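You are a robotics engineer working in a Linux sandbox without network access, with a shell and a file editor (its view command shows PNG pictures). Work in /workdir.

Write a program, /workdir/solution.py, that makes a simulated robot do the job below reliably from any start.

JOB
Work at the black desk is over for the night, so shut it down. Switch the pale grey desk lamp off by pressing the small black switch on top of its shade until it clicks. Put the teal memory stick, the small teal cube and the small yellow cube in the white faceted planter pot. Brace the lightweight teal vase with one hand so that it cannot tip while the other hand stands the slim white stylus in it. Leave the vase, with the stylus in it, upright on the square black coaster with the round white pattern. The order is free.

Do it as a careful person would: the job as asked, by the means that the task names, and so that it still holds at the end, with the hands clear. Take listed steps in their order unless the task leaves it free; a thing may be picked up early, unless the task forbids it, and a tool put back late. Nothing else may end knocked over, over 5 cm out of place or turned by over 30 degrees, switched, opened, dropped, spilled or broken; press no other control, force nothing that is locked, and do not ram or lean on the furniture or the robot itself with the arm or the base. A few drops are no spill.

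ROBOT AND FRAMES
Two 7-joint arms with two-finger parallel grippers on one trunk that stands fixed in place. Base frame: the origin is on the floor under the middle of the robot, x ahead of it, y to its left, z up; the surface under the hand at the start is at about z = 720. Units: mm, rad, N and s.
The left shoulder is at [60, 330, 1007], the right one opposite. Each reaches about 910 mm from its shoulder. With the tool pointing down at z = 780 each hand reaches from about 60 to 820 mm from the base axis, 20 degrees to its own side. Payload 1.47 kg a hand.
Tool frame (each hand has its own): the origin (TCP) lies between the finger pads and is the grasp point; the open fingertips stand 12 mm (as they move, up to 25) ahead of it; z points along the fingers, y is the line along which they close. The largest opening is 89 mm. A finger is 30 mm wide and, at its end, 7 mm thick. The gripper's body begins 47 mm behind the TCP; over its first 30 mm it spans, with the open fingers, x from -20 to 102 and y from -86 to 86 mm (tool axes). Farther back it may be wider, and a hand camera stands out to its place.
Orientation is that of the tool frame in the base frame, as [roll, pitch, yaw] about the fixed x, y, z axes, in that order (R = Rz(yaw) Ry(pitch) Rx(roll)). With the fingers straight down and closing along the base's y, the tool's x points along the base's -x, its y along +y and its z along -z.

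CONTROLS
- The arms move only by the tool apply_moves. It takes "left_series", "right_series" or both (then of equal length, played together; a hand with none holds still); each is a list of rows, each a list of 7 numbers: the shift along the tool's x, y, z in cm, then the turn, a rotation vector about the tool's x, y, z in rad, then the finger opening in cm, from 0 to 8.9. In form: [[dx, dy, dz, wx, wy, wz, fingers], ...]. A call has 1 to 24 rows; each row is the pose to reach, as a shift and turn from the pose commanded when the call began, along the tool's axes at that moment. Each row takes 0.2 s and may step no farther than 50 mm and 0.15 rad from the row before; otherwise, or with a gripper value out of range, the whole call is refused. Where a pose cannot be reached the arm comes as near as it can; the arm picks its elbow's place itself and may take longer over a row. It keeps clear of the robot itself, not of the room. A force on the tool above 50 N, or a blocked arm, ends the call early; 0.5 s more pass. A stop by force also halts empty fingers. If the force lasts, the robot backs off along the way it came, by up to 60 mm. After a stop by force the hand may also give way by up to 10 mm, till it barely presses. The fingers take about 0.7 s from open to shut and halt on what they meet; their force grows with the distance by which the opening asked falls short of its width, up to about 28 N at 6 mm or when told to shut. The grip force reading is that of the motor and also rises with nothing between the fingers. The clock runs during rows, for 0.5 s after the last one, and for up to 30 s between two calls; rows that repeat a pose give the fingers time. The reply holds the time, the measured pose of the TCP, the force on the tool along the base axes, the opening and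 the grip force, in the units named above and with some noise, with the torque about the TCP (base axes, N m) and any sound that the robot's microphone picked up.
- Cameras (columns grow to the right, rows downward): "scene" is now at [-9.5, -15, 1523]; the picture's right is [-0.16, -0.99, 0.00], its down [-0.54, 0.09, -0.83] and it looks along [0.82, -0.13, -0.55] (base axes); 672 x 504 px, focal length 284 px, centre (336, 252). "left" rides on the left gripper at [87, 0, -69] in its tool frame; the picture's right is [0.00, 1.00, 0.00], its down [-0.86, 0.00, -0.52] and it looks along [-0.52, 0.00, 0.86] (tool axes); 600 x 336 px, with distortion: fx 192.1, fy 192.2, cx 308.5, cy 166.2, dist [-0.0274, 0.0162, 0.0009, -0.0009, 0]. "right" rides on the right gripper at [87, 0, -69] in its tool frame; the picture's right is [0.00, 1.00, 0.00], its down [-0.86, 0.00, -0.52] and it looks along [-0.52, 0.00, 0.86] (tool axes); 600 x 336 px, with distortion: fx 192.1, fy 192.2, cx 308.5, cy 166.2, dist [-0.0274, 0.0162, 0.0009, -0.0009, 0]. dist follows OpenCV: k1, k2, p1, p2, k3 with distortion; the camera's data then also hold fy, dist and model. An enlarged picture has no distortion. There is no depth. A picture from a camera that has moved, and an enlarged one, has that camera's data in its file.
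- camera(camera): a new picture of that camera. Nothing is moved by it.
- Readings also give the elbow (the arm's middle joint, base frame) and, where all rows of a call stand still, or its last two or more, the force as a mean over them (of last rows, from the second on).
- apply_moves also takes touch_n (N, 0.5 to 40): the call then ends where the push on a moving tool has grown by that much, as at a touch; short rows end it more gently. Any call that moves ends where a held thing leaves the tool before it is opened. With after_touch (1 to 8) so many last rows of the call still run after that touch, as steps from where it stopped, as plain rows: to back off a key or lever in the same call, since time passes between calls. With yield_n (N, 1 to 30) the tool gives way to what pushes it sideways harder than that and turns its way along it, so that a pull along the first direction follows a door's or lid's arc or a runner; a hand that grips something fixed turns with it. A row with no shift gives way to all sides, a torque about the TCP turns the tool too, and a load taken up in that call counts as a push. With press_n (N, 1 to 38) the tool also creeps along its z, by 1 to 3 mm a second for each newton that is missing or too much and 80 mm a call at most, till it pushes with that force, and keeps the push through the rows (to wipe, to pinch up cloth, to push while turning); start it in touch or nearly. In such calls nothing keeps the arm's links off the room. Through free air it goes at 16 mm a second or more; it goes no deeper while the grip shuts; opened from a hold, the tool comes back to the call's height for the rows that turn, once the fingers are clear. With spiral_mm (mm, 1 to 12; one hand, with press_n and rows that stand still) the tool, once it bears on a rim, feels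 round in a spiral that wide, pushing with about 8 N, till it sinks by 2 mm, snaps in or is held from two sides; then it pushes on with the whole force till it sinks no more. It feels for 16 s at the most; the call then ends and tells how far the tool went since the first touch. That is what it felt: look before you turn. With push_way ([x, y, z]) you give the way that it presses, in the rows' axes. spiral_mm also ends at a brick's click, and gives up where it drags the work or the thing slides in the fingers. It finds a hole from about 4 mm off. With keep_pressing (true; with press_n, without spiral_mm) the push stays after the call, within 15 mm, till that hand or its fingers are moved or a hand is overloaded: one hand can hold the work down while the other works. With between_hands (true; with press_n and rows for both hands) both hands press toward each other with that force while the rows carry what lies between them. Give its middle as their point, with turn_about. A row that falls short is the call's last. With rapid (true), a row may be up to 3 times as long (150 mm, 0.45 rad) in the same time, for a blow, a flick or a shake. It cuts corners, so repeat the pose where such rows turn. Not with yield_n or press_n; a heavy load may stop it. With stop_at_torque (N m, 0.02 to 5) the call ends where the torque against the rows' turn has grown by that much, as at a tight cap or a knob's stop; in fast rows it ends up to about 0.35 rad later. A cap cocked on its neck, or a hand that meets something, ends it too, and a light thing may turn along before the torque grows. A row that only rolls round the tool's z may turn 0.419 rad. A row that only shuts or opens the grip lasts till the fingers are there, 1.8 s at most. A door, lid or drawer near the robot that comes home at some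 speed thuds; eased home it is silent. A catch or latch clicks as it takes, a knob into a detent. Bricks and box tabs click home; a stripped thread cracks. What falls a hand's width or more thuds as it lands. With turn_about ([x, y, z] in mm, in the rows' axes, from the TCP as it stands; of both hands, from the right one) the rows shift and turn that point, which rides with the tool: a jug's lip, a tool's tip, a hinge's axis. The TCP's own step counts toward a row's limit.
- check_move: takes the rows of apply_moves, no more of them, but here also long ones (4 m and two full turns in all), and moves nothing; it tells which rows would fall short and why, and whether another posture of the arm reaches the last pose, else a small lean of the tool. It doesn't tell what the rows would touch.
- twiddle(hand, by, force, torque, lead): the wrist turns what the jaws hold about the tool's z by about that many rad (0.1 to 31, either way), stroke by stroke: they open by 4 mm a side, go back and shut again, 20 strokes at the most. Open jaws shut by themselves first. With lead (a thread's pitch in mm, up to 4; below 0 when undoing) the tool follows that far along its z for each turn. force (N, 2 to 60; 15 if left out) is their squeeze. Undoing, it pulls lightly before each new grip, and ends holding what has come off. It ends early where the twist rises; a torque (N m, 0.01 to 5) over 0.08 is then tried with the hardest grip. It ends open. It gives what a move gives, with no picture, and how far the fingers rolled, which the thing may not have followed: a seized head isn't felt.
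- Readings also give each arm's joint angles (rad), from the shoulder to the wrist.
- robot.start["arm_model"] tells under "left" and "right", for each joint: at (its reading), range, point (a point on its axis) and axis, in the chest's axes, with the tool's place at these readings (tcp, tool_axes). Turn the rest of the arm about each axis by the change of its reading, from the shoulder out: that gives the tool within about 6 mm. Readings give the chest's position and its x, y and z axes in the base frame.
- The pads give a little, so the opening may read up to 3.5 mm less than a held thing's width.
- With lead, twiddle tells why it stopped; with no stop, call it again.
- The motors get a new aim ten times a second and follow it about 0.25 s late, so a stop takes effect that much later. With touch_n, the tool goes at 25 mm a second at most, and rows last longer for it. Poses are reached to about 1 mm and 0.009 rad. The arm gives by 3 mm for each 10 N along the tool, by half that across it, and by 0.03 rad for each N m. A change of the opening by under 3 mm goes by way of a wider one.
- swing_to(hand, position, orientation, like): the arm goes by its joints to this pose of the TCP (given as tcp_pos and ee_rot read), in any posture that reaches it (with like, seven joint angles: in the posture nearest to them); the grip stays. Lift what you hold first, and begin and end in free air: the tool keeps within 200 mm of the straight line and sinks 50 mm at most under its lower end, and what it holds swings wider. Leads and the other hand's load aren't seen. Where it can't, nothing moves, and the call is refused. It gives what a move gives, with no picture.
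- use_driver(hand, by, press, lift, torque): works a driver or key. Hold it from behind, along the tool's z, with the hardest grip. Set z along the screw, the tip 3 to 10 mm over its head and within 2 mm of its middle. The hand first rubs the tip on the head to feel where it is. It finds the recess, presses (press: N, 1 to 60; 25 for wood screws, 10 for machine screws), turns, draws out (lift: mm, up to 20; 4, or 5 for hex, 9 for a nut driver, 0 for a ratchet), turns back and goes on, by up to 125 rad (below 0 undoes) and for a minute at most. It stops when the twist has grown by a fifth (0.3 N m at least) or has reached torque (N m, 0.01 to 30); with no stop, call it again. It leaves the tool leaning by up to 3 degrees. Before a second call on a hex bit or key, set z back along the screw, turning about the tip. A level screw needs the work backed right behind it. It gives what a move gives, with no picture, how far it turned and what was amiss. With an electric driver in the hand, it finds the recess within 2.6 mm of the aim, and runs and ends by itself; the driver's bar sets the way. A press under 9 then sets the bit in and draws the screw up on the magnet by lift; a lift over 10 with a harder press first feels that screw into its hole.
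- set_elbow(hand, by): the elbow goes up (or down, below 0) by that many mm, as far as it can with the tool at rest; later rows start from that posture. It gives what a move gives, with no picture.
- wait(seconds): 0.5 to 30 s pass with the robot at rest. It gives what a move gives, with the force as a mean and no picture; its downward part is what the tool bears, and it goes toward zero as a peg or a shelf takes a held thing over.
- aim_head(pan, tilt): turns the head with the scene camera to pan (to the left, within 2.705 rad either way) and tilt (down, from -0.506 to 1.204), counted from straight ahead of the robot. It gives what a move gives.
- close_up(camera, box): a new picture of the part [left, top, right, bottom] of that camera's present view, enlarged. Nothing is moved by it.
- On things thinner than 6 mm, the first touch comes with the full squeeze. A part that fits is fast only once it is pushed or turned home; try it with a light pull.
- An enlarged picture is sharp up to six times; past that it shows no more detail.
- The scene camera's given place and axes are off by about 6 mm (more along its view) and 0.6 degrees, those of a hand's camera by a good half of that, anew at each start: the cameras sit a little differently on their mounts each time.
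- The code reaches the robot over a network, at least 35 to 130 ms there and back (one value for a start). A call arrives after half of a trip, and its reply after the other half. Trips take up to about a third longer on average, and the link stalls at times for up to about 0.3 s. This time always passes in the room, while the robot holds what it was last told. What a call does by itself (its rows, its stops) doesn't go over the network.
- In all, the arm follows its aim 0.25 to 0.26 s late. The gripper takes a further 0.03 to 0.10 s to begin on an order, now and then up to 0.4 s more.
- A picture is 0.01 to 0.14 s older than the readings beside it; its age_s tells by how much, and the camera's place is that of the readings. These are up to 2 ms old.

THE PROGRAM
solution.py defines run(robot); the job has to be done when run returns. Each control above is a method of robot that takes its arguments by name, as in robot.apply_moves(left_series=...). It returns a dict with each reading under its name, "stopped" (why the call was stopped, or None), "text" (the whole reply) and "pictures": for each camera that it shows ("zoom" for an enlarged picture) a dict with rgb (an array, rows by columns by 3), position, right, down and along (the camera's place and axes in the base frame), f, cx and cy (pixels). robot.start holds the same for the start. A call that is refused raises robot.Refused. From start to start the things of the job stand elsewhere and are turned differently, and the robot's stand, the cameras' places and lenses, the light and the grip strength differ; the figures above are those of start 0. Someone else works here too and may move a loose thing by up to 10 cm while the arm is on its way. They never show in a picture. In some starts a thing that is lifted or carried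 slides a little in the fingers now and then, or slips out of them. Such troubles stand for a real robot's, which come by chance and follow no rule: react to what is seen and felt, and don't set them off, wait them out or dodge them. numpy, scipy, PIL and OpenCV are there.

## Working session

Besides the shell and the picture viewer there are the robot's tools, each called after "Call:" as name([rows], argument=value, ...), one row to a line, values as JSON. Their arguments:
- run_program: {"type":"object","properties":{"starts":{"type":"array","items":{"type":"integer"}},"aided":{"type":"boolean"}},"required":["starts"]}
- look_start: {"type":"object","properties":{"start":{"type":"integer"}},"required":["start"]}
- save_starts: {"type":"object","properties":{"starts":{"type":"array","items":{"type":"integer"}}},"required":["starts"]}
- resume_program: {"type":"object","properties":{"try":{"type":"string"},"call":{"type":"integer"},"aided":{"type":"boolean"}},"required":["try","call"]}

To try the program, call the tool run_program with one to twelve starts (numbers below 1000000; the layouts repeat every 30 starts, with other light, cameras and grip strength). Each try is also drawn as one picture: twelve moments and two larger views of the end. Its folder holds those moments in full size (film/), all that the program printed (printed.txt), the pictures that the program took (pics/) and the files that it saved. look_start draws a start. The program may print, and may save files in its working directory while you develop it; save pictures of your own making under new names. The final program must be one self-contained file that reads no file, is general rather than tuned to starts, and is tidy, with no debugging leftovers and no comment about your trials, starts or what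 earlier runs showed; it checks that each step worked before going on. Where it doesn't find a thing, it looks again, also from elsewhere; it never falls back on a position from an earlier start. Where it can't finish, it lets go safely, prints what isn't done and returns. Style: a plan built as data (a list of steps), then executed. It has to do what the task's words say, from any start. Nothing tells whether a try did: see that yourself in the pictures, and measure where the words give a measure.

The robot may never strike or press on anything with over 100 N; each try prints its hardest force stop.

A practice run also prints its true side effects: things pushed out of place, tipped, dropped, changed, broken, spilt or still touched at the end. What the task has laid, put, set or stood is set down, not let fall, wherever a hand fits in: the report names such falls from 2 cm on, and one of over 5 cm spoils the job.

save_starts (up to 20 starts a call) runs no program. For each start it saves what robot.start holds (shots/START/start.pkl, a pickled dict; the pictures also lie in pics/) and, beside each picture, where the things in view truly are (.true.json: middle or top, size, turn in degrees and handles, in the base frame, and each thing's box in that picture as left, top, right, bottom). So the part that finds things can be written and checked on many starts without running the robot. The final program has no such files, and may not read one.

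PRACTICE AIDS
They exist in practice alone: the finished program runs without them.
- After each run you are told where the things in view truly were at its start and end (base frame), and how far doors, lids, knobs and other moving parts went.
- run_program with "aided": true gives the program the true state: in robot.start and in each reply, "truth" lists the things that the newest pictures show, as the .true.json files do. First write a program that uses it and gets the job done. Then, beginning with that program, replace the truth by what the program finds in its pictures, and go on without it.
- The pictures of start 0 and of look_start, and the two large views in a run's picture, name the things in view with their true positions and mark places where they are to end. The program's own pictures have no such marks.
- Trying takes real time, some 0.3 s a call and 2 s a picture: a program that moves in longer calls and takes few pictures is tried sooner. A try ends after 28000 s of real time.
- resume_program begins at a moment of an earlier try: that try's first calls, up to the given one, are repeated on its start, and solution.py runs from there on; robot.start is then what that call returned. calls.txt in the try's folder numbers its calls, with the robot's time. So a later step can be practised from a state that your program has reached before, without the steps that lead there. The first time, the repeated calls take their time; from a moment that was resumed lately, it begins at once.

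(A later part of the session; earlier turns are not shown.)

```bash
cd /workdir && wc -l src/* && cat src/60_skills.py
```

```text
   164 src/10_geometry.py
   233 src/20_arm.py
   143 src/25_route.py
    80 src/30_room.py
    79 src/40_view.py
   218 src/45_finding.py
   133 src/50_body.py
   259 src/55_watcher.py
   660 src/60_skills.py
    55 src/70_plan.py
  2024 total


# ---------------------------------------------------------------- handling

# How a small thing is pinched: the width between the fingers, how high their tips stay and how the hand is turned
# to the thing; then how far from the thing's middle and at what lean (degrees) it may be done, best first.
Pinch = namedtuple("Pinch", "width above turn asides leans")
PINCHES = {
    "teal cube": Pinch(CUBE_EDGE, 10.0, 0, (0,), (0, -12, 12, -24, 24, -36, 36)),
    "yellow cube": Pinch(CUBE_EDGE, 10.0, 0, (0,), (0, -12, 12, -24, 24, -36, 36)),
    "memory stick": Pinch(18.0, 0.0, 0, (0, -7, 7), (0, -10, 10, -20, 20)),
    "stylus": Pinch(2 * STYLUS_RADIUS, 0.0, 0, (61,), (-12, 0, -20)),
}
# Pinches that only serve to bring a thing out of a tight spot.
MAKESHIFT_PINCHES = {
    "memory stick": [Pinch(53.0, 1.0, 90, (0, -6, 6, -11, 11), (0, -12, 12, -24, 24, -36, 36)),
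                     Pinch(18.0, 0.0, 0, (14, -14, 21, -21), (0, -12, 12, -24, 24))],
    "stylus": [Pinch(2 * STYLUS_RADIUS, 0.0, 0, (0, -30, 30, -55, 55), (0, -15, 15, -30, 30, -45, 45))],
}
VESSELS = {"teal cube": "planter", "yellow cube": "planter", "memory stick": "planter", "stylus": "vase"}
PAD_HALF = 15.0
CARRY_GRIP, BRACE_GRIP, CARRY_HEIGHT = 66.0, 92.0, 18.0
FACINGS = np.radians(np.arange(-180, 180, 20))
VASE_BALLS = np.array([(0, 0, z, r) for z, r in ((45, 45), (78, 37), (105, 26), (135, 20), (155, 22))]
                      + [(*point, 12) for point in hoops([(12, 24)], 8)])
Team = namedtuple("Team", "cost foot left way")


def way_to_vase(tool):
    """The open fingers come in where the vase is slim, and then sink round its belly."""
    high = shifted(tool, 22 * UP)
    return [backed(high, 70), high, tool]


def best_of_each(options, now=None):
    """The best option for each way, best first; postures far from `now` count as a little worse."""
    if now is not None:
        options = [option._replace(cost=option.cost + 0.25 * effort(option.postures[0], now)) for option in options]
    best = {}
    for option in sorted(options, key=cost_of):
        best.setdefault(option.index, option)
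    return list(best.values())


class Worker(Watcher):
    """The handling that the job is made of. Anything that goes amiss raises Setback."""

    def __init__(self, robot):
        super().__init__(robot)
        # Places of the vase at which the hands could not meet.
        self.cramped_places = []

    def approach(self, hand, name, plan, space, opening=None, still_good=lambda way: True):
        """Goes to the start of the best way to a thing, and looks at the thing again from there.

        plan(thing) gives the ways and their costs, space() where to judge them. Gives the way, fitted to the look."""
        for _ in range(5):
            before = self.things[name]
            ways, costs = plan(before)
            planned = np.array(ways[self.reach(hand, ways, costs, space())])
            if opening:
                self.grip(hand, opening)
            way = self.spot(hand, name).change_since(before) @ planned
            distance, angle = span(planned[1], way[1])
            near = distance < 3 and angle < 0.06 or distance < 18 and angle < 0.25 and self.fits(hand, space(), way)
            if near and still_good(way):
                return way
        raise Setback(f"the {name} is never where it was last seen")

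    def feel_to(self, hand, goal, pace=2.5):
        """Creeps towards the goal and stops at a touch; tells whether it touched."""
        stopped = self.glide(hand, goal, pace=pace, touch_n=3.0)["stopped"]
        self.check_hold(hand)
        return bool(stopped)

    def take(self, hand, name, least, most):
        """Shuts the fingers on a thing whose width has to lie between least and most."""
        width = self.grip(hand, 0)
        if self.readings["stopped"] or not least < width < most:
            raise Setback(f"the {hand} fingers missed the {name}")
        frame = np.linalg.inv(self.tool(hand)) @ self.things[name].frame
        frame[1, 3] = 0.0
        self.held[hand] = Hold(name, frame, max(0.3 * width, 5))

    def check_hold(self, hand):
        if self.held[hand] and self.width(hand) < self.held[hand].least:
            raise Setback(f"the {self.held[hand].name} slipped out of the {hand} hand")

    def let_go(self, hand, spare):
        self.grip(hand, self.width(hand) + spare)
        self.held[hand] = self.loads[hand] = None

    def draw_back(self, hand, by=70.0):
        """Takes the open hand back the way its fingers point, or as near to that as there is room for."""
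        tool, space = self.tool(hand), self.space(hand, without=self.things)
        goals = [shifted(backed(tool, share * by), up * UP) for share in (1, 0.7, 0.4) for up in (15, 0, 30)]
        ways = np.array([blend(tool, goal, (0, 0.5, 1)) for goal in goals])
        gap, strain, _ = space.rate(np.tile(self.joints(hand), (len(ways), 1)), ways)
        self.glide(hand, goals[np.argmin(tightness(gap, strain) + 0.3 * np.arange(len(ways)))], pace=15)

    def park(self, hand):
        """Takes the hand up and out of the head's view of the work."""
        side, work = (1 if hand == "left" else -1), self.space(hand, TRAVEL_OPENING)
        work.soft, work.give = [rod(self.head.position, point, 5) for point in carry(self.desk_frame, WORK_AREA)], 72.0
        if work.clearance(self.joints(hand)[None])[0] < 25 or self.tool(hand)[2, 3] < 1000:
            self.reach(hand, [[grasp(np.array([x, side * y, z]), facing, lean)]
                              for x, y, z in ((330, 330, 1230), (330, 330, 1050), (200, 500, 1280), (150, 650, 1280))
                              for facing in FACINGS[::2] for lean in (-0.6, 0.0, 0.6)], work=work)

    def park_left(self):
        try:
            self.park("left")
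        except NoRoom:
            self.park("right")
            self.park("left")

    def take_stock(self):
        """Clears the head's view and finds where everything is now; gives the picture."""
        self.park_left()
        self.park("right")
        overview = self.overview()
        self.survey(overview)
        self.at_rest = True
        return overview

    def hover(self, point):
        """Takes the right hand to where its camera overlooks the desk round a point, given in the desk's frame."""
        point = carry(self.desk_frame, point)
        self.reach("right", [[grasp(point, facing, lean, 210)] for facing in FACINGS for lean in (-0.3, 0, 0.3, 0.6)])

    def get_bearings(self):
        """Looks the desk over with the head, and checks that against a look from the right hand."""
        overview = self.take_stock()
        self.hover(WORK_MIDDLE)
        self.align_head(overview)

    def search(self, *names):
        """Looks for things whose places are not known, with the head and then the right hand; gives those not found."""
        missing = lambda: [name for name in names if name not in self.things and name not in self.stowed]
        if missing() and not self.at_rest:
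            self.take_stock()
        for point in SEARCH_POINTS:
            if missing():
                with contextlib.suppress(NoRoom):
                    self.hover(point)
                    self.scan("right", missing())
        return missing()

    def need(self, *names):
        missing = self.search(*names)
        if missing:
            raise Setback("not to be found: " + ", ".join(missing))

    def recover(self):
        """After a setback: puts down what the hands hold, takes them clear, and looks afresh."""
        for hand in ("right", "left"):
            hold = self.held[hand]
            if hold and self.width(hand) > hold.least and hand == "right":
                self.put_vase_aside() if hold.name == "vase" else self.put_aside()
                continue
            vessel = hold and self.things.get(VESSELS.get(hold.name))
            if vessel and apart(self.tool(hand)[:3, 3], vessel.foot) < 90:
                self.offered.add(hold.name)
            if self.tool(hand)[2, 3] < DESK_Z + 200:
                self.let_go(hand, 8 if self.tool(hand)[2, 2] < -0.75 else WIDE_OPEN)
                self.draw_back(hand)
            self.held[hand] = self.loads[hand] = None
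        self.take_stock()

    # ---- the lamp

    def switch_lamp_off(self):
        """Presses the switch with the edge of one finger, while the other stands out beyond the lamp's cap."""
        switch, axis = self.find_switch(), self.desk_frame[:3, :3] @ SWITCH_AXIS
        ways = []
        for facing, side in itertools.product(math.atan2(axis[1], axis[0]) + np.radians(range(-40, 20, 10)), (1, -1)):
            along = unit(heading(facing) - axis * (heading(facing) @ axis))
            axes = np.column_stack([-axis, np.cross(axis, along), along]) @ about((0, 1, 0), radians(-4))
            on_it = pose(axes, switch - axes @ (-PAD_HALF, side * (TRAVEL_OPENING / 2 + 3.5), 16))
            ways.append([shifted(on_it, -30 * axis), shifted(on_it, -7 * axis), shifted(on_it, 9 * axis)])
        self.grip("right", TRAVEL_OPENING)
        clear, near, deep = ways[self.reach("right", ways, work=self.space("right", without=["lamp cap"]))]
        before = self.lamp_glow()
        self.move("right", near, pace=10)
        for force in (2.5, 2.0, 2.0):
            reply = self.glide("right", deep, pace=0.8, touch_n=force)
            if "click" in reply["text"] or not reply["stopped"]:
                break
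        self.glide("right", shifted(self.tool("right"), -10 * axis), pace=3)
        self.move("right", clear, pace=10)
        if self.lamp_glow() > before * (0.97 if "click" in reply["text"] else 0.85):
            raise Setback("the lamp's light has not gone out")
        self.lamp_off = True

    def find_switch(self):
        """Sights the switch with the right hand's camera from two sides."""
        guess, sightings = carry(self.desk_frame, SWITCH_PLACE), []
        ahead = math.atan2(self.desk_frame[1, 0], self.desk_frame[0, 0])
        for facing, distance in ((-15, 120), (30, 85), (-25, 85), (10, 70)):
            self.reach("right", [[grasp(guess, ahead + radians(facing + turn), radians(lean), distance)]
                                 for turn in (-8, 0, 8) for lean in (80, 85, 90)])
            sightings += self.sight_switch(self.look("right"))
            switch = meeting_point(sightings)
            if switch is not None:
                self.align_desk(switch)
                return switch
        raise Setback("the lamp's switch is not to be seen")

    # ---- small things

    def lead_gap(self, tool, width, opening):
        """How far the lead stays from the fingers, and from the space between them, as they close on this width."""
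        tip, half = tip_reach(width), opening / 2 + 7
        jaws = block((-PAD_HALF, PAD_HALF), (-half, half), (tip - 45, tip)).moved(tool)
        return jaws.distance(beads(2, *self.lead[::3])[:, :3]).min() - LEAD_RADIUS

    def finger_room(self, name, width, tool):
        """The widest fair opening for a pinch at this pose, and the gap that it leaves to the thing's neighbours."""
        near = [solid for other, thing in self.things.items() if other != name for solid in thing.solids()]
        for spare in (18, 13, 9, 6):
            balls = finger_balls(width + spare)
            gap = min(*gap_to(near, carry(tool, balls[:, :3])) - balls[:, 3], self.lead_gap(tool, width, width + spare))
            if gap > 2:
                break
        return width + spare, gap

    def under_lead(self, thing, margin, motion=np.eye(4)):
        """Whether the lead crosses a flat thing, or comes within the margin, once the thing has made this motion."""
        half = KINDS[thing.name].solids[0].half
        plan = carry(motion, thing.spine()) * (1, 1, 0) + DESK_Z * UP
        return half[2] < 8 and self.gap_to_lead(plan).min() < half[1] + margin

    def lifts(self, thing, grip):
        """Strings of motions that lift a thing which is held at `grip`, each with its cost.

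        A thing under the lead is drawn out with its far end kept low, so that the lead slides down and off it."""
        if not self.under_lead(thing, 5):
            return [([pose(np.eye(3), up * UP) for up in (6, 15, 25, 35)], 0.0)]
        solid, (inward, across) = thing.solids()[0], self.desk_frame[:3, :2].T
        crossing = self.lead[solid.distance(self.lead).argmin()]
        away = across * np.sign((grip - crossing) @ across)
        length = (crossing - solid.middle) @ away + np.abs(away @ solid.rotation) @ solid.half + 18
        along = solid.rotation[:, 0] * math.copysign(1, solid.rotation[:, 0] @ (grip - crossing))
        far_end, hinge, lifts = thing.foot - solid.half[0] * along, np.cross(along, UP), []
        for slant, slope in itertools.product((0, -0.45, 0.45), (1.2, 0.8, 0.3)):
            slide = length * (away + slant * inward)
            motions = [pose(about(hinge, steep * slope), far_end + share * slide + up * UP) @ pose(np.eye(3), -far_end)
                       for share, steep, up in ((0.25, 0.5, 6), (0.6, 0.8, 6), (1, 1, 6), (1, 1, 35))]
            swept = np.concatenate([carry(motion, thing.spine()) for motion in motions])
            gap = min(*gap_to(self.obstacles(without=[thing.name, "coaster"]), swept), self.gap_to_edge(thing.foot + slide))
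            lifts.append((motions, np.linalg.norm(slide) / 25 * (2.2 - slope) + slope + max(12 - gap, 0)))
        return lifts

    def pinch_ways(self, thing, pinch, shun_lead=False):
        """Ways to look at a thing, pinch it and lift it, and their costs."""
        sides, ways, costs = KINDS[thing.name].sides, [], []
        for side, aside, lean in itertools.product(range(sides), pinch.asides, np.radians(pinch.leans)):
            facing = thing.yaw + radians(pinch.turn) + side * 2 * math.pi / sides
            tip = thing.foot + aside * heading(facing) + UP * (pinch.above + PAD_HALF * abs(math.sin(lean)))
            tool = grasp(tip, facing, lean, tip_reach(pinch.width))
            opening, gap = self.finger_room(thing.name, pinch.width, tool)
            if shun_lead and self.lead_gap(tool, pinch.width, opening) < 1:
                continue
            bump = gap_to(self.in_room(UNEVEN), tip) < 18 and pinch.above < 5
            cost = (5 * abs(lean - radians(pinch.leans[0])) + 0.4 * pinch.asides.index(aside)
                    + (pinch.width + 18 - opening) / 8 + max(2 - gap, 0) + 1.5 * bump)
            for motions, lift_cost in self.lifts(thing, tip):
                ways.append([backed(tool, 75), backed(tool, 30), tool, *(motions @ tool)])
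                costs.append(cost + lift_cost)
        if not ways:
            raise NoRoom(f"the lead is in the way at the {thing.name}")
        return ways, costs

    def pinch_space(self, pinch, without=()):
< truncated lines 287-422 >
...(45, 400, 35) for y in range(45, 440, 35)])
        bends = np.vstack([(start + goal) / 2, bends])
        legs = np.stack([np.linalg.norm(bends - end, axis=1) for end in (start, goal)]) + 1e-6
        shares, first = np.linspace(0, 1, 17)[:, None, None], (legs[0] / legs.sum(0))[:, None]
        tracks = np.swapaxes(start + (bends - start) * np.minimum(shares / first, 1)
                             + (goal - bends) * np.maximum((shares - first) / (1 - first), 0), 0, 1)
        heights = np.repeat([CARRY_HEIGHT, 35, 80], len(tracks))
        paths = np.tile(tracks, (3, 1, 1)) + heights[:, None, None] * UP
        balls = paths[:, 1:-1, None] + VASE_BALLS[:, :3]
        gaps = np.minimum(gap_to(self.obstacles(without=["vase"]), balls), self.gap_to_lead(balls) + 4) - VASE_BALLS[:, 3]
        gaps = gaps.min(2)
        costs = (tightness(np.maximum(gaps + 10, 0)).mean(1) + np.maximum(-gaps.min(1), 0) / 2 + heights / 18
                 + np.tile(legs.sum(0), 3) / 200)
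        chosen = []
        for k in np.argsort(costs)[:60]:
            if all(np.abs(paths[k] - paths[other]).max() > 30 for other in chosen):
                chosen.append(k)
        return [(costs[k], paths[k, ::2]) for k in chosen[:3]]

    def vase_space(self):
        return self.space("right", WIDE_OPEN, without=["vase"])

    def carry_ways(self, vase, goal):
        """Whole ways to take the vase, carry it upright to the goal and leave it there."""
        grips, ends = list(itertools.product(FACINGS, np.radians((54, 66, 80)))), []
        for foot in (vase.foot, goal):
            ways = [way_to_vase(grasp(foot + UP * CARRY_GRIP, facing, lean, 3)) for facing, lean in grips]
            ends.append(best_of_each(self.vase_space().rank(self.joints("right"), ways)))
        pairs = [(a.cost + b.cost + 0.6 * abs(turn), grips[a.index], turn) for a, b in itertools.product(*ends)
                 for turn in [wrapped(grips[b.index][0] - grips[a.index][0])] if grips[a.index][1] == grips[b.index][1]]
        pairs = sorted(pairs, key=lambda pair: pair[0])[:40]
        ways, costs = [], []
        for (cost, path), (_, (facing, lean), turn) in itertools.product(self.vase_paths(vase.foot, goal), pairs):
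            facings = facing + turn * np.r_[0, np.linspace(0, 1, len(path)), 1]
            tools = [grasp(foot + UP * CARRY_GRIP, f, lean, 3) for foot, f in zip([vase.foot, *path, goal], facings)]
            ways.append([*way_to_vase(tools[0]), *tools[1:-1], *way_to_vase(tools[-1])[::-1]])
            costs.append(cost + 0.3 * abs(turn) + 1.0 * (lean < radians(60)))
        if not ways:
            raise NoRoom("the right arm has no room to carry the vase")
        return ways, costs

    def carry_vase(self, goal, onto=None):
        """Carries the vase with the right hand to the goal, which is looked at on the way if it is a thing."""
        _, high, tool, *path, down, _, _ = self.approach(
            "right", "vase", lambda vase: self.carry_ways(vase, goal), self.vase_space, WIDE_OPEN)
        self.move("right", backed(high, 45), high, pace=14)
        self.move("right", tool, pace=6)
        self.take("right", "vase", 72, 87)
        foot = self.held["right"].frame[:3, 3]
        self.bear_vase(path[:1], pace=8)
        if onto:
            far = max(sum(apart(carry(step, foot), goal) > 105 for step in path), 1)
            self.bear_vase(path[1:far])
            self.things["vase"] = Thing("vase", carry(self.tool("right"), foot))
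            if not self.glance("right", onto):
                self.take_in(self.look_closely(goal + hoops([(0, 180)])), [onto], goal, STRAY)
            path, seen = path[far - 1:], self.things[onto].foot
            if apart(seen, goal) > 20:
                raise Setback(f"the {onto} is not where it was")
            goal = at_height(seen, goal[2])
        miss = at_height(goal - carry(down, foot), 0)
        self.bear_vase([shifted(step, miss * (k + 1) / len(path)) for k, step in enumerate(path)])
        self.set_vase_down(shifted(down, miss))

    def bear_vase(self, steps, pace=22.0):
        """Moves with the vase in hand, and makes sure on the way that it has not sunk in the fingers."""
        for k in range(0, len(steps), 3):
            self.move("right", *steps[k:k + 3], pace=pace)
            if self.width("right") < 76:
                raise Setback("the vase slides in the fingers")

    def set_vase_down(self, tool):
        """Lowers the vase at this tool pose till it stands, lets go and draws back."""
        self.feel_to("right", shifted(tool, -6 * UP), pace=2.0)
        foot = (self.tool("right") @ self.held["right"].frame)[:3, 3]
        self.things["vase"] = Thing("vase", at_height(foot, DESK_Z))
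        self.let_go("right", WIDE_OPEN)
        clear, high, _ = way_to_vase(self.tool("right"))
        self.glide("right", high, clear, pace=10)

    def put_vase_aside(self):
        """Sets the vase down on the nearest free piece of desk that the hand can go straight to."""
        tool = self.tool("right")
        foot = at_height((tool @ self.held["right"].frame)[:3, 3], DESK_Z)
        spots = foot + np.array([r * heading(a) for r in (0, 15, 30, 50, 75, 100) for a in FACINGS[::2]])
        room = np.minimum(gap_to(self.obstacles(without=["vase"]), spots), self.gap_to_edge(spots))
        room = np.minimum(room, self.gap_to_lead(spots) + 5)
        ways = np.array([[tool, shifted(tool, (spot - foot) / 2), shifted(tool, spot - foot)] for spot in spots])
        gap, _, _ = self.vase_space().rate(np.tile(self.joints("right"), (len(ways), 1)), ways)
        k = np.argmin(np.linalg.norm(spots - foot, axis=1) + 5 * np.maximum(45 - room, 0) + 10 * np.maximum(4 - gap, 0))
        self.glide("right", ways[k, -1], pace=15)
        self.set_vase_down(at_level(ways[k, -1], DESK_Z + CARRY_GRIP))

    def put_vase_on_coaster(self):
        self.need("vase", "coaster")
        self.carry_vase(at_height(self.things["coaster"].foot, DESK_Z + COASTER_HEIGHT), onto="coaster")
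        self.take_stock()
        self.need("vase", "coaster")
        if not self.vase_on_coaster():
            raise Setback("the vase does not stand on the middle of the coaster")

    def vase_on_coaster(self):
        return {"vase", "coaster"} <= set(self.things) and apart(self.things["vase"].foot, self.things["coaster"].foot) < 18

    # ---- the stylus

    def brace_ways(self, foot):
        tools = [grasp(foot + UP * BRACE_GRIP, facing, lean, 3)
                 for facing in np.radians(np.arange(-120, 20, 20)) for lean in np.radians([78, 88])]
        return [[backed(tool, 75), tool] for tool in tools]

    def standing_ways(self, foot, lean, tip):
        """Ways to lower a stylus, whose tip is at `tip` in the tool frame, from over the vase to its floor."""
        ways = []
        for facing in FACINGS:
            axes = tool_axes(facing, lean)
            down = pose(axes, foot + 3 * UP - axes @ tip)
            ways.append([shifted(down, UP * (VASE_HEIGHT + 25)), shifted(down, UP * 70), backed(down, 35), down])
        return ways

    def standing_space(self, left_at=None):
        space = self.space("right", 30.0, without=["vase", "stylus"], other_at=left_at)
        space.load = None
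        return space

    def teams(self, feet, costs, lean, tip):
        """Ways for the left hand to brace the vase at one of the places while the right lowers the stylus.

        Gives them best first, one for each way of the right hand; the left camera sees how the stylus hangs."""
        ways = {"left": np.array([self.brace_ways(foot) for foot in feet]),
                "right": np.array([self.standing_ways(foot, lean, tip) for foot in feet])}
        spaces = {"left": self.space("left", WIDE_OPEN, ["vase", "stylus"], [self.arms["right"].home]),
                  "right": self.standing_space([self.arms["left"].home])}
        options = [best_of_each(spaces[hand].rank(self.joints(hand), np.concatenate(ways[hand])), self.joints(hand))
                   for hand in ("left", "right")]
        pairs, teams = [], {}
        for left, right in itertools.product(*options):
            (place, i), (right_place, j) = divmod(left.index, ways["left"].shape[1]), divmod(right.index, len(FACINGS))
            way = ways["right"][right_place, j]
            if place == right_place and abs(way[0, :3, 1] @ ways["left"][place, i, 0, :3, 2]) > 0.55:
                pairs.append((Team(costs[place] + left.cost + right.cost, feet[place], left, way), right))
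        for team, right in sorted(pairs, key=lambda pair: pair[0].cost)[:200]:
            gap = ball_gaps(*self.arms["left"].balls(team.left.postures[[0, 1, 1, 1]], WIDE_OPEN),
                            *self.arms["right"].balls(right.postures, 30.0)).min()
            squeeze = team.left.cost + right.cost + tightness(gap)
            team = team._replace(cost=team.cost + tightness(gap) + max(squeeze - 5, 0))
            if gap > LEAST_GAP and (right.index not in teams or team.cost < teams[right.index].cost):
                teams[right.index] = team
        if not teams:
            raise NoRoom("the hands have no room to work together at the vase")
        return sorted(teams.values(), key=cost_of)

    def hindrance(self, feet):
        """How much harder it is to take the stylus while the vase stands at each of the places."""
        for pinch in (PINCHES["stylus"], *MAKESHIFT_PINCHES["stylus"]):
            ways, costs = self.pinch_ways(self.things["stylus"], pinch)
            picks = best_of_each(self.pinch_space(pinch, ["vase"]).rank(self.joints("right"), ways, costs))[:20]
            if picks:
                postures = np.concatenate([pick.postures for pick in picks])
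                middles, radii = self.arms["right"].balls(postures, TRAVEL_OPENING)
                gaps = np.array([(gap_to(Thing("vase", foot).solids(), middles) - radii).reshape(len(picks), -1).min(1)
                                 for foot in feet])
                return np.minimum(([pick.cost - picks[0].cost for pick in picks] + tightness(gaps - 8)).min(1), 8)
        return 0.0

    def bring_vase_to_hand(self):
        """Moves the vase, unless both hands can work well where it stands and it leaves room to take the stylus."""
        here, pinch = self.things["vase"].foot, PINCHES["stylus"]
        feet = np.vstack([here, self.free_spots(62, without=["vase"])])
        distances = np.linalg.norm(feet - here, axis=1)
        beyond_lead = (feet - self.lead[0]) @ self.desk_frame[:3, 1] > 0
        hazard = 7.0 * beyond_lead + np.maximum(70 - np.minimum(self.gap_to_lead(feet), self.gap_to_edge(feet)), 0) / 20
        costs = (1.5 + distances / 400 + hazard) * (distances > 0) + 0.6 * self.hindrance(feet)
        costs += [8 * sum(apart(foot, tried) < 40 for tried in self.cramped_places) for foot in feet]
        lean = radians(pinch.leans[0])
        tip = tool_axes(0, lean).T @ (-STYLUS_HALF - pinch.asides[0], 0, 0) + (0, 0, tip_reach(pinch.width))
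        teams = self.teams(feet, costs, math.pi / 2 + lean, tip)
        for foot in list(dict.fromkeys(tuple(team.foot) for team in teams))[:4]:
            if apart(foot, here) == 0:
                return
            with contextlib.suppress(NoRoom):
                return self.carry_vase(np.array(foot))
        raise NoRoom("the vase cannot be brought to where both hands reach it")

    def meet_at_vase(self, lean, tip):
        """Brings the stylus over the vase in a posture that leaves the left hand room, and braces the vase with that."""
        with contextlib.suppress(NoRoom):
            for team in self.teams([self.things["vase"].foot], [0.0], lean, tip)[:4]:
                with contextlib.suppress(NoRoom):
                    self.reach("right", [team.way], work=self.standing_space(team.left.postures))
                    return self.brace_vase(team.way)
        self.cramped_places.append(self.things["vase"].foot)
        raise NoRoom("the hands cannot both get to the vase")

    def brace_vase(self, way):
        """Takes hold of the vase with the left hand, clear of the right arm on its way down."""
        postures = self.standing_space().rate(self.joints("right")[None], np.array([way]))[2][0]

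        def plan(vase):
            ways = self.brace_ways(vase.foot)
            return ways, [20 * max(0.55 - abs(way[0, :3, 1] @ start[:3, 2]), 0) for start, _ in ways]

        _, brace = self.approach("left", "vase", plan, lambda: self.space("left", WIDE_OPEN, ["vase"], postures), WIDE_OPEN)
        self.move("left", backed(brace, 50), brace, pace=14)
        self.take("left", "vase", 50, 82)

    def stand_stylus(self):
        """Stands the stylus in the vase with the right hand while the left braces the vase."""
        self.need("stylus", "vase")
        self.bring_vase_to_hand()
        self.fetch("stylus")
        frame = self.held["right"].frame
        down = frame[:3, 0] * -np.sign(frame[0, 0])
        tip, lean = carry(frame, STYLUS_RADIUS * UP) + STYLUS_HALF * down, math.acos(down[2])
        self.meet_at_vase(lean, tip)
        if apart(self.things["vase"].foot, carry(self.tool("right"), tip)) > 22:
            ways = self.standing_ways(self.things["vase"].foot, lean, tip)
            costs = [20 * max(0.55 - abs(way[0][:3, 1] @ self.tool("left")[:3, 2]), 0) for way in ways]
            self.reach("right", ways, costs, self.standing_space())
        self.lower_stylus(tip, down)
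        self.let_go("right", 20)
        self.offered.add("stylus")
        self.glide("right", backed(self.tool("right"), 35), pace=12)
        self.let_go("left", WIDE_OPEN)
        self.glide("left", backed(self.tool("left"), 75), pace=15)
        if not self.seen_in_vase(self.look("left")):
            raise Setback("the stylus is not to be seen in the vase")
        self.stowed.add("stylus")
        self.park_left()

    def lower_stylus(self, tip, down):
        """Aims the stylus at the vase's mouth by the left camera, and lowers it to the vase's floor."""
        offsets = itertools.cycle((0, 6, -6))
        for _ in range(6):
            self.check_hold("right")
            mouth, tip, down = self.sight_stylus(tip, down)
            tool = self.tool("right")
            over = shifted(tool, mouth + 14 * UP - carry(tool, tip))
            if apart(carry(tool, tip), mouth) > 12:
                self.move("right", shifted(over, 12 * UP), pace=8)
                continue
            over = shifted(over, next(offsets) * at_height(self.tool("left")[:3, 2], 0))
            self.move("right", over, pace=8)
            if not self.feel_to("right", shifted(over, -34 * UP), pace=3.0):
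                break
            self.move("right", shifted(over, 12 * UP), pace=8)
        else:
            raise Setback("the stylus does not find the vase's mouth")
        floor = shifted(over, -UP * (VASE_HEIGHT + 14))
        if not self.feel_to("right", shifted(floor, 14 * UP), pace=5.0):
            self.feel_to("right", shifted(floor, -5 * UP), pace=1.5)
```

```bash
cd /workdir && cat src/25_route.py src/30_room.py
```

```text
# ---------------------------------------------------------------- finding a way

# A leg leads from one posture to another along a string of tool poses, or by a swing of the elbow (no poses).
Leg = namedtuple("Leg", "begin poses posture")
Route = namedtuple("Route", "cost posture legs index", defaults=[None])
NO_ROUTE = Route(math.inf, None, ())
ONLY_SHIFTS = pose(np.eye(3), np.ones(3)) - np.eye(4)
SHARES = np.linspace(0, 1, 41)[:, None]


class Router:
    """Searches for a route through the space `free` to the start of one of the ways, to be followed in `work`."""

    def __init__(self, free, work, ways, costs, options):
        self.arm, self.free, self.work, self.ways, self.costs = free.arm, free, work, ways, costs
        self.goals = np.array([option.postures[0] for option in options])
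        self.goal_costs = np.array([option.cost for option in options])
        self.goal_index = np.array([option.index for option in options])

    def search(self, now):
        """Tries the direct route first, then grows a tree of detours. Gives the best route found."""
        stages = [Route(0.0, now, ())]
        ideal, best = self.hopes(stages).min(), self.finish(stages, 60)
        if self.free.load is not None and best.cost > ideal + 1.5:
            slides = self.slides(stages[0], 200)
            stages += slides
            best = min(best, self.finish(slides or stages, 360), key=cost_of)
        for slack in (2.5, 4.5, 8.0, math.inf, math.inf, math.inf):
            if best.cost < ideal + slack:
                break
            stages += self.swivels(stages) + self.branches(stages, 160)
            best = min(best, self.finish(stages, 360), key=cost_of)
        return best

    def hopes(self, stages):
        """What each stage (rows) would cost in all if it led straight on to each goal (columns)."""
        postures = np.array([stage.posture for stage in stages])
        so_far = np.array([stage.cost for stage in stages])
        return 0.6 * so_far[:, None] + effort(postures[:, None], self.goals) + self.goal_costs

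    def draw(self, stages, count, spread):
        """Promising pairs of a stage and a goal, drawn by lot."""
        hopes = self.hopes(stages)
        odds = np.exp((hopes.min() - hopes) / spread).ravel()
        chosen, goals = np.divmod(RANDOM.choice(odds.size, count, p=odds / odds.sum()), len(self.goals))
        return [stages[k] for k in chosen], goals

    def sweep(self, begin, end):
        """The tool's poses while the joints go evenly from each posture to its partner."""
        lines = begin[:, None] + SHARES * (end - begin)[:, None]
        return self.arm.tool_poses(lines.reshape(-1, 7)).reshape(len(begin), -1, 4, 4)

    def travel(self, begin, poses):
        """The cost of following each string of poses (infinite if it is not free), the last posture and its room.

        A gap may be small only near an end that is cramped itself. A load is best kept low and far from the edges."""
        poses = poses[:, ::2]
        gaps, strain, postures = self.free.trace(begin, poses, on_desk=False)
        steps = np.diff(poses, axis=1, prepend=poses[:, :1])
        shifts, turns = np.linalg.norm(steps[..., :3, 3], axis=2), np.linalg.norm(steps[..., :3, :3], axis=(2, 3))
        lengths = shifts + 50 * turns
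        along = np.cumsum(lengths, axis=1)
        needed, wanted = (np.minimum(gaps[:, :1] + slope * along, gaps[:, -1:] + slope * (along[:, -1:] - along))
                          for slope in (0.08, 0.3))
        cost = (effort(postures[:, -1], begin) + 3 * np.maximum(1 - gaps / np.clip(wanted, 5, 40), 0).max(1) ** 2
                + 0.5 * strain + shifts.sum(1) / 1500)
        if self.free.load is not None:
            heights = poses[..., 2, 3]
            cost += (self.free.spill_risk(poses) * lengths).sum(1) / 30 + (heights.max(1) - heights[:, [0, -1]].max(1)) / 100
        cost[((gaps < np.minimum(needed - 2, 12)) | (gaps <= -10)).any(1)] = np.inf
        return cost, postures[:, -1], gaps[:, -1]

    def finish(self, stages, count):
        """The best of so many last legs: as the joints would go, or straight, or bowed."""
        chosen, goals = self.draw(stages, count, 0.8)
        begin, index = np.array([stage.posture for stage in chosen]), self.goal_index[goals]
        poses = self.sweep(begin, self.goals[goals])
        poses[:, -1] = self.ways[index, 0]
        places = poses[:, :, :3, 3]
        straight = places[:, :1] + SHARES * (places[:, -1:] - places[:, :1])
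        bows = np.zeros((count, 1, 3))
        bows[1::3] = UP * RANDOM.uniform(10, 120, (len(bows[1::3]), 1, 1))
        bows[30:] += RANDOM.normal(0, 70, bows[30:].shape) * RANDOM.random((count - 30, 1, 1))
        places[0::3], places[1::3] = straight[0::3], straight[1::3]
        places += bows * (4 * SHARES * (1 - SHARES)) ** 0.7
        cost, arrival, room = self.travel(begin, poses)
        gap, strain, _ = self.work.rate(arrival, self.ways[index])
        gap = np.minimum(gap, room)
        cost += [stage.cost for stage in chosen] + self.costs[index] + np.where(gap < LEAST_GAP, np.inf, tightness(gap, strain))
        best = NO_ROUTE
        for k in np.argsort(cost)[:6]:
            if cost[k] + 0.3 < best.cost:
                legs = chosen[k].legs + (Leg(begin[k], poses[k, 1:], arrival[k]),)
                best = min(best, Route(cost[k] + self.doubt(legs), arrival[k], legs, index[k]), key=cost_of)
        return best

    def doubt(self, legs):
        """What legs cost more where the elbow's course hangs on trifles; infinite if it may then meet something."""
        begin, poses, arrival = map(np.array, zip(*[leg for leg in legs if leg.poses is not None] * 6))
        nudged, _ = self.arm.solve(begin + RANDOM.normal(0, 0.04, begin.shape), self.arm.tool_poses(begin), 4)
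        gap, _, postures = self.free.rate(nudged, poses + RANDOM.normal(0, 2, (len(poses), 1, 4, 4)) * ONLY_SHIFTS,
                                          on_desk=False)
        least = np.minimum(np.minimum(self.free.clearance(nudged), self.free.clearance(arrival)), 12) - 10
        return math.inf if (gap < least).any() else 3 * max(np.abs(postures[:, -1] - arrival).max() - 0.15, 0)

    def branches(self, stages, count):
        """New stages in free air: some of the joints go part of the way to a goal, and all stray a little."""
        chosen, goals = self.draw(stages, count, 1.5)
        begin = np.array([stage.posture for stage in chosen])
        shares = np.clip(RANDOM.uniform(-0.5, 1.5, (count, 3)), 0, 1)[:, [0, 0, 0, 0, 1, 1, 2]]
        end = begin + shares * (self.goals[goals] - begin) + RANDOM.normal(0, 0.3, begin.shape)
        return self.extend(chosen, self.sweep(begin, np.clip(end, self.arm.low + 0.2, self.arm.high - 0.2)), 20)

    def slides(self, stage, count):
        """New stages to which the load goes low over the desk, away from its edges."""
        tool = self.arm.tool_poses(stage.posture[None])[0]
        shifts = RANDOM.uniform((-40, -40, 0), (200, 200, 50), (count, 1, 3)) @ self.free.desk.rotation.T * SHARES
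        turns = RANDOM.normal(0, 0.5, (count, 1, 1)) * SHARES * UP
        poses = frames_of(turns.reshape(-1, 3), shifts.reshape(-1, 3) + tool[:3, 3]) @ pose(tool[:3, :3], 0 * UP)
        poses = poses.reshape(count, -1, 4, 4)
        safer = poses[self.free.spill_risk(pose(np.eye(3), 150 * UP) @ poses[:, -1]) < 0.3]
        return self.extend([stage] * len(safer), safer, 12) if len(safer) else []

    def extend(self, stages, poses, least_room):
        """The stages that come of going on from each stage along its string of poses, where that is free."""
        begin = np.array([stage.posture for stage in stages])
        cost, arrival, room = self.travel(begin, poses)
        return [Route(stage.cost + cost[k] + 0.3, arrival[k], stage.legs + (Leg(begin[k], poses[k, 1:], arrival[k]),))
                for k, stage in enumerate(stages) if np.isfinite(cost[k]) and room[k] > least_room]

    def swivels(self, stages):
        """New stages that the elbow can swing to, in short swings and well clear of everything."""
        found = []
        for stage in {id(stage): stage for stage in self.draw(stages, 8, 1.0)[0]}.values():
            for side in (-1, 1):
                way, legs = self.arm.swivels(stage.posture, side), stage.legs
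                gaps = np.minimum.accumulate(self.free.clearance(way))
                for posture in way[:max(0, np.count_nonzero(gaps >= np.clip(gaps[0] - 1, 12, 25)) - 1)][5::5]:
                    legs += (Leg(None, None, posture),)
                    found.append(Route(stage.cost + 0.6 + 0.25 * (len(legs) - len(stage.legs)), posture, legs))
        return found


# ---------------------------------------------------------------- the room

# The furniture, with some margin, in the desk's own frame: origin under its front right corner,
# x towards the wall, y to the left. Where that frame lies is measured from the pictures.
DESK_TOP = block((0, 800), (0, 1700), (600, DESK_Z))
FURNITURE = {
    "wall": block((790, 900), (-1500, 2000), (0, 2400)),
    "bench": block((25, 800), (-1600, -92), (0, 1075)),
    "things on the bench": block((70, 800), (-1600, -120), (1000, 1112)),
    "printer": block((190, 800), (-1600, -260), (1000, 1650)),
    "print head": block((400, 620), (-300, -100), (1230, 1650)),
    "jug": block((30, 300), (-700, -400), (1000, 1300)),
    "duster": rod((430, -55, 600), (430, -55, 1060), 60),
    "laptop": block((242, 504), (364, 738), (932, 966), yaw=-12, pitch=-25),
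    "laptop stand": block((320, 560), (388, 696), (700, 925), yaw=-12),
    "laptop lid": block((458, 500), (340, 716), (990, 1265), yaw=-12),
    "monitor": block((400, 700), (680, 1400), (700, 1450)),
    "keyboard": block((290, 520), (780, 1400), (700, 765)),
    "mouse": rod((182, 606, 700), (182, 606, 772), 65),
    "speaker": block((433, 623), (52, 224), (700, 982), yaw=-12),
    "modem": block((520, 760), (240, 340), (700, 1030), yaw=-12),
    "lamp shade": rod((545, 190, 1240), (497, 164, 1354), 100),
    "lamp cap": rod((497, 164, 1354), (466, 148, 1427), 45),
    "lamp arm": rod((520, 120, 1405), (780, 20, 1170), 35),
}
CLAMP_PLATE = block((6, 72), (29, 75), (700, 726))
UNEVEN = [CLAMP_PLATE, block((76, 266), (435, 680), (700, 723), yaw=-11)]
# The laptop's lead lies across the desk and then rises to the laptop; its true course is traced in the pictures.
LEAD_RADIUS, LEAD_GIVE = 2.0, 20.0
LEAD = beads(8, (0, 323, 722), (160, 335, 722), (205, 337, 735), (280, 338, 815), (352, 344, 958))[:, :3]
PAD_PLACE, PAD_YAW = np.array([171.0, 557.0, DESK_Z]), radians(-101.2)
WORK_AREA = np.array([(x, y, DESK_Z) for x in (-20, 260, 540) for y in (-10, 300, 610)])
WORK_MIDDLE = np.array([170.0, 230.0, DESK_Z])
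SEARCH_POINTS = np.array([(x, y, DESK_Z) for x, y in ((330, 240), (120, 330), (120, 120), (330, 110), (100, 480))])
SWITCH_PLACE, SWITCH_AXIS = np.array([470.0, 148.0, 1423.0]), unit([0.36, 0.21, -0.91])
LAMPLIT_WALL, UNLIT_WALL = (np.array([(795, y, z) for y in range(-30, 400, 10) for z in range(low, low + 120, 10)])
                            for low in (1150, 1380))


# ---------------------------------------------------------------- the things of the job

CUBE_EDGE, STYLUS_HALF, STYLUS_RADIUS = 22.0, 83.0, 4.5
PLANTER_HEIGHT, VASE_HEIGHT, COASTER_HEIGHT = 65.0, 120.0, 4.0
VASE_PROFILE = [(0, 30), (10, 36.5), (20, 41), (30, 44), (42, 45.5), (55, 44), (70, 40), (85, 34), (100, 27), (120, 19)]

# Each thing's own frame stands on the desk under its middle. `sides` is how often it repeats in one turn.
Kind = namedtuple("Kind", "sides solids")
KINDS = {
    "teal cube": Kind(4, [block((-11, 11), (-11, 11), (0, CUBE_EDGE))]),
    "yellow cube": Kind(4, [block((-11, 11), (-11, 11), (0, CUBE_EDGE))]),
    "memory stick": Kind(2, [block((-26.5, 26.5), (-9, 9), (0, 8))]),
    "stylus": Kind(2, [block((-STYLUS_HALF, STYLUS_HALF), (-STYLUS_RADIUS, STYLUS_RADIUS), (0, 2 * STYLUS_RADIUS))]),
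    "planter": Kind(360, [rod((0, 0, 0), (0, 0, PLANTER_HEIGHT), 44)]),
    "vase": Kind(360, [rod((0, 0, 0), (0, 0, z), r) for z, r in ((70, 45), (95, 37), (VASE_HEIGHT, 27))]),
    "coaster": Kind(360, [block((-50, 50), (-50, 50), (0, COASTER_HEIGHT))]),
}
TALL = ("vase", "planter")
BULKY = (*TALL, "coaster")
STYLUS_IN_VASE = rod((0, 0, VASE_HEIGHT), (0, 0, 172), 22)


class Thing:
    def __init__(self, name, foot, yaw=0.0):
        self.name, self.foot, self.yaw = name, np.array(foot, float), yaw
        self.frame = pose(about(UP, yaw), foot)

    def solids(self):
        return [solid.moved(self.frame) for solid in KINDS[self.name].solids]

    def spine(self):
        """Points along the middle of a small thing."""
        solid, = self.solids()
        return solid.middle + np.linspace(-1, 1, 21)[:, None] * solid.rotation[:, 0] * (solid.half[0] - solid.half[1])

    def change_since(self, before):
        """The least motion that brings the thing from where it was to where it is."""
        turn = wrapped(self.yaw - before.yaw, 2 * math.pi / KINDS[self.name].sides)
        return pose(about(UP, turn), self.foot) @ pose(np.eye(3), -before.foot)
```

```bash
cd /workdir && sed -n 280,430p src/60_skills.py
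```

```text
        if not self.feel_to("right", tool if pinch.above else shifted(tool, -2 * UP)):
            return 0.0
        touch = self.tool("right")
        self.glide("right", shifted(touch, 1.2 * UP))
        return touch[2, 3] - tool[2, 3]

    def pick(self, name, pinch, shun_lead):
        """Pinches a small thing with the right hand and lifts it. Fingers that land on something low go narrower."""
        def clears_lead(way):
            pinches_lead = self.lead_gap(way[2], pinch.width, pinch.width + 6) < -0.5
            return not (shun_lead and pinches_lead or self.under_lead(self.things[name], 0, way[-1] @ np.linalg.inv(way[2])))

        self.openings["right"] = min(pinch.width + 18, TRAVEL_OPENING)
        _, above, tool, *way_out = self.approach("right", name, lambda thing: self.pinch_ways(thing, pinch, shun_lead),
                                                 lambda: self.pinch_space(pinch), still_good=clears_lead)
        self.openings["right"], _ = self.finger_room(name, pinch.width, tool)
        self.move("right", above, backed(tool, 16), pace=15)
        too_high = self.sink_fingers(tool, pinch)
        if 2.5 < too_high < 7:
            self.grip("right", pinch.width + 5)
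            too_high = self.sink_fingers(tool, pinch)
        if too_high > 11 - pinch.above / 2:
            raise Setback(f"the fingers came down on something beside the {name}")
        self.take("right", name, min(pinch.width / 2, 5), pinch.width + min(0.3 * pinch.width, 8))
        solid = KINDS[name].solids[0].moved(self.held["right"].frame)
        reach = solid.rotation[:, 0] * (solid.half[0] - solid.half[1])
        self.loads["right"] = beads(solid.half[1] + 1, solid.middle - reach, solid.middle + reach)
        del self.things[name]
        self.move("right", shifted(tool, 6 * UP), *way_out, pace=10)
        self.check_hold("right")

    def fetch(self, name):
        """Picks a small thing up properly, first bringing it into the open if there is no room for that."""
        for shun_lead, pinch in itertools.product((True, False), (PINCHES[name], *MAKESHIFT_PINCHES.get(name, ()))):
            try:
                self.pick(name, pinch, shun_lead)
            except NoRoom:
                continue
            if pinch is not PINCHES[name]:
                self.put_aside()
                self.pick(name, PINCHES[name], True)
            return
        raise NoRoom(f"the right hand has no room to take the {name}")

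    def free_spots(self, radius, without=()):
        """Even places on the desk, near the robot, with so much room round them."""
        spots = carry(self.desk_frame, [(x, y, DESK_Z) for x in range(55, 270, 35) for y in range(75, 400, 35)])
        return spots[(gap_to(self.obstacles(without), spots) > radius) & (self.gap_to_bumps(spots) > 36)]

    def gap_to_bumps(self, points):
        return np.minimum(gap_to(self.in_room(UNEVEN), points), self.gap_to_lead(points))

    def gap_to_edge(self, points):
        return carry(np.linalg.inv(self.desk_frame), points)[..., :2].min(-1)

    def gap_to_lead(self, points):
        return spatial.KDTree(self.lead).query(points)[0] - LEAD_RADIUS

    def put_aside(self):
        """Lays the small thing that the right hand holds on a free part of the desk."""
        name, frame, _ = self.held["right"]
        if name == "stylus" and abs((self.tool("right") @ frame)[2, 0]) > 0.85:
            self.glide("right", at_level(self.tool("right"), DESK_Z + VASE_HEIGHT + 175), pace=15)
        obstacles, places, costs = self.obstacles(), [], []
        for spot, yaw in itertools.product(self.free_spots(20), FACINGS[::2]):
            place = Thing(name, spot, yaw)
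            room = min(gap_to(obstacles, place.spine()).min() - 4, self.gap_to_bumps(place.spine()).min() + 6)
            if room > 11 and self.gap_to_edge(place.spine()).min() > 34:
                places.append(place)
                costs.append(max(110 - room, 0) / 25 + max(32 - room, 0) / 4)
        if not places:
            raise NoRoom(f"there is no free place for the {name}")
        order = np.argsort(costs)[:120]
        tools = [places[k].frame @ np.linalg.inv(frame) for k in order]
        ways = [[shifted(tool, 45 * UP), shifted(tool, 4 * UP), backed(tool, 60)] for tool in tools]
        k = self.reach("right", ways, np.array(costs)[order], self.space("right", self.width("right") + 14))
        self.move("right", shifted(tools[k], 25 * UP), pace=15)
        self.feel_to("right", shifted(tools[k], -3 * UP))
        self.things[name] = places[order[k]]
        self.let_go("right", 12)
        self.move("right", backed(self.tool("right"), 60), pace=15)

    def planter_ways(self, planter):
        """The held thing's ways into the planter: from a look at it, over the mouth, down as far as fingers go."""
        hold, ways, costs = self.held["right"], [], []
        middle = carry(hold.frame, KINDS[hold.name].solids[0].middle)
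        held_lean = math.asin(hold.frame[0, 2])
        for facing, lean in itertools.product(np.radians(range(0, 360, 10)), np.radians([0, -7, 7, -14, 14, -22, 22, -30, 30])):
            axes, depth = tool_axes(facing, lean), 45 - 30 * abs(lean)
            inside = pose(axes, planter.foot + UP * (PLANTER_HEIGHT - 6) - axes @ (middle[0], 0, tip_reach(20)))
            over = backed(inside, 28 + 25 * abs(lean))
            ways.append([shifted(over, 14 * UP - 30 * heading(facing)), over, backed(inside, 6 - depth)])
            costs.append(6 * abs(lean) + 2 * abs(lean - held_lean) + 20 * max(abs(lean) - 0.4, 0))
        return ways, costs

    def stow(self, name):
        """Puts a small thing in the planter; one that has left the hand there already is only looked at."""
        self.need("planter", "vase")
        if name in self.offered and self.search(name):
            mouth = self.things["planter"].foot + UP * PLANTER_HEIGHT
            self.reach("right", [[grasp(mouth, facing, lean, 75)] for facing in FACINGS for lean in (0, 0.3)])
        else:
            self.need(name)
            self.fetch(name)
            self.lower_into_planter(name)
        if not self.seen_in_planter(name):
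            raise Setback(f"the {name} is not to be seen in the planter")
        self.stowed.add(name)

    def lower_into_planter(self, name):
        space = lambda: self.space("right", self.width("right") + 8, without=["planter"])
        for offset in (0, 6, -6):
            view, over, deep = self.approach("right", "planter", self.planter_ways, space)
            shift = offset * over[:3, 0]
            self.move("right", shifted(over, shift), pace=15)
            self.feel_to("right", shifted(deep, shift), pace=2.8)
            top = carry(self.tool("right") @ self.held["right"].frame, 2 * KINDS[name].solids[0].middle)
            if top[2] < DESK_Z + PLANTER_HEIGHT + 2:
                break
            self.move("right", over, pace=10)
        else:
            raise Setback(f"the {name} does not go into the planter")
        self.let_go("right", 7)
        self.offered.add(name)
        self.move("right", shifted(over, shift), backed(over, 8), view, pace=12)

    # ---- the vase

    def vase_paths(self, start, goal):
        """The best few paths for the vase's foot, low over the desk and round whatever is there, with their costs."""
        bends = carry(self.desk_frame, [(x, y, DESK_Z) for x in range(45, 400, 35) for y in range(45, 440, 35)])
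        bends = np.vstack([(start + goal) / 2, bends])
        legs = np.stack([np.linalg.norm(bends - end, axis=1) for end in (start, goal)]) + 1e-6
        shares, first = np.linspace(0, 1, 17)[:, None, None], (legs[0] / legs.sum(0))[:, None]
        tracks = np.swapaxes(start + (bends - start) * np.minimum(shares / first, 1)
                             + (goal - bends) * np.maximum((shares - first) / (1 - first), 0), 0, 1)
        heights = np.repeat([CARRY_HEIGHT, 35, 80], len(tracks))
        paths = np.tile(tracks, (3, 1, 1)) + heights[:, None, None] * UP
        balls = paths[:, 1:-1, None] + VASE_BALLS[:, :3]
        gaps = np.minimum(gap_to(self.obstacles(without=["vase"]), balls), self.gap_to_lead(balls) + 4) - VASE_BALLS[:, 3]
        gaps = gaps.min(2)
        costs = (tightness(np.maximum(gaps + 10, 0)).mean(1) + np.maximum(-gaps.min(1), 0) / 2 + heights / 18
                 + np.tile(legs.sum(0), 3) / 200)
        chosen = []
        for k in np.argsort(costs)[:60]:
            if all(np.abs(paths[k] - paths[other]).max() > 30 for other in chosen):
                chosen.append(k)
        return [(costs[k], paths[k, ::2]) for k in chosen[:3]]

    def vase_space(self):
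        return self.space("right", WIDE_OPEN, without=["vase"])
```

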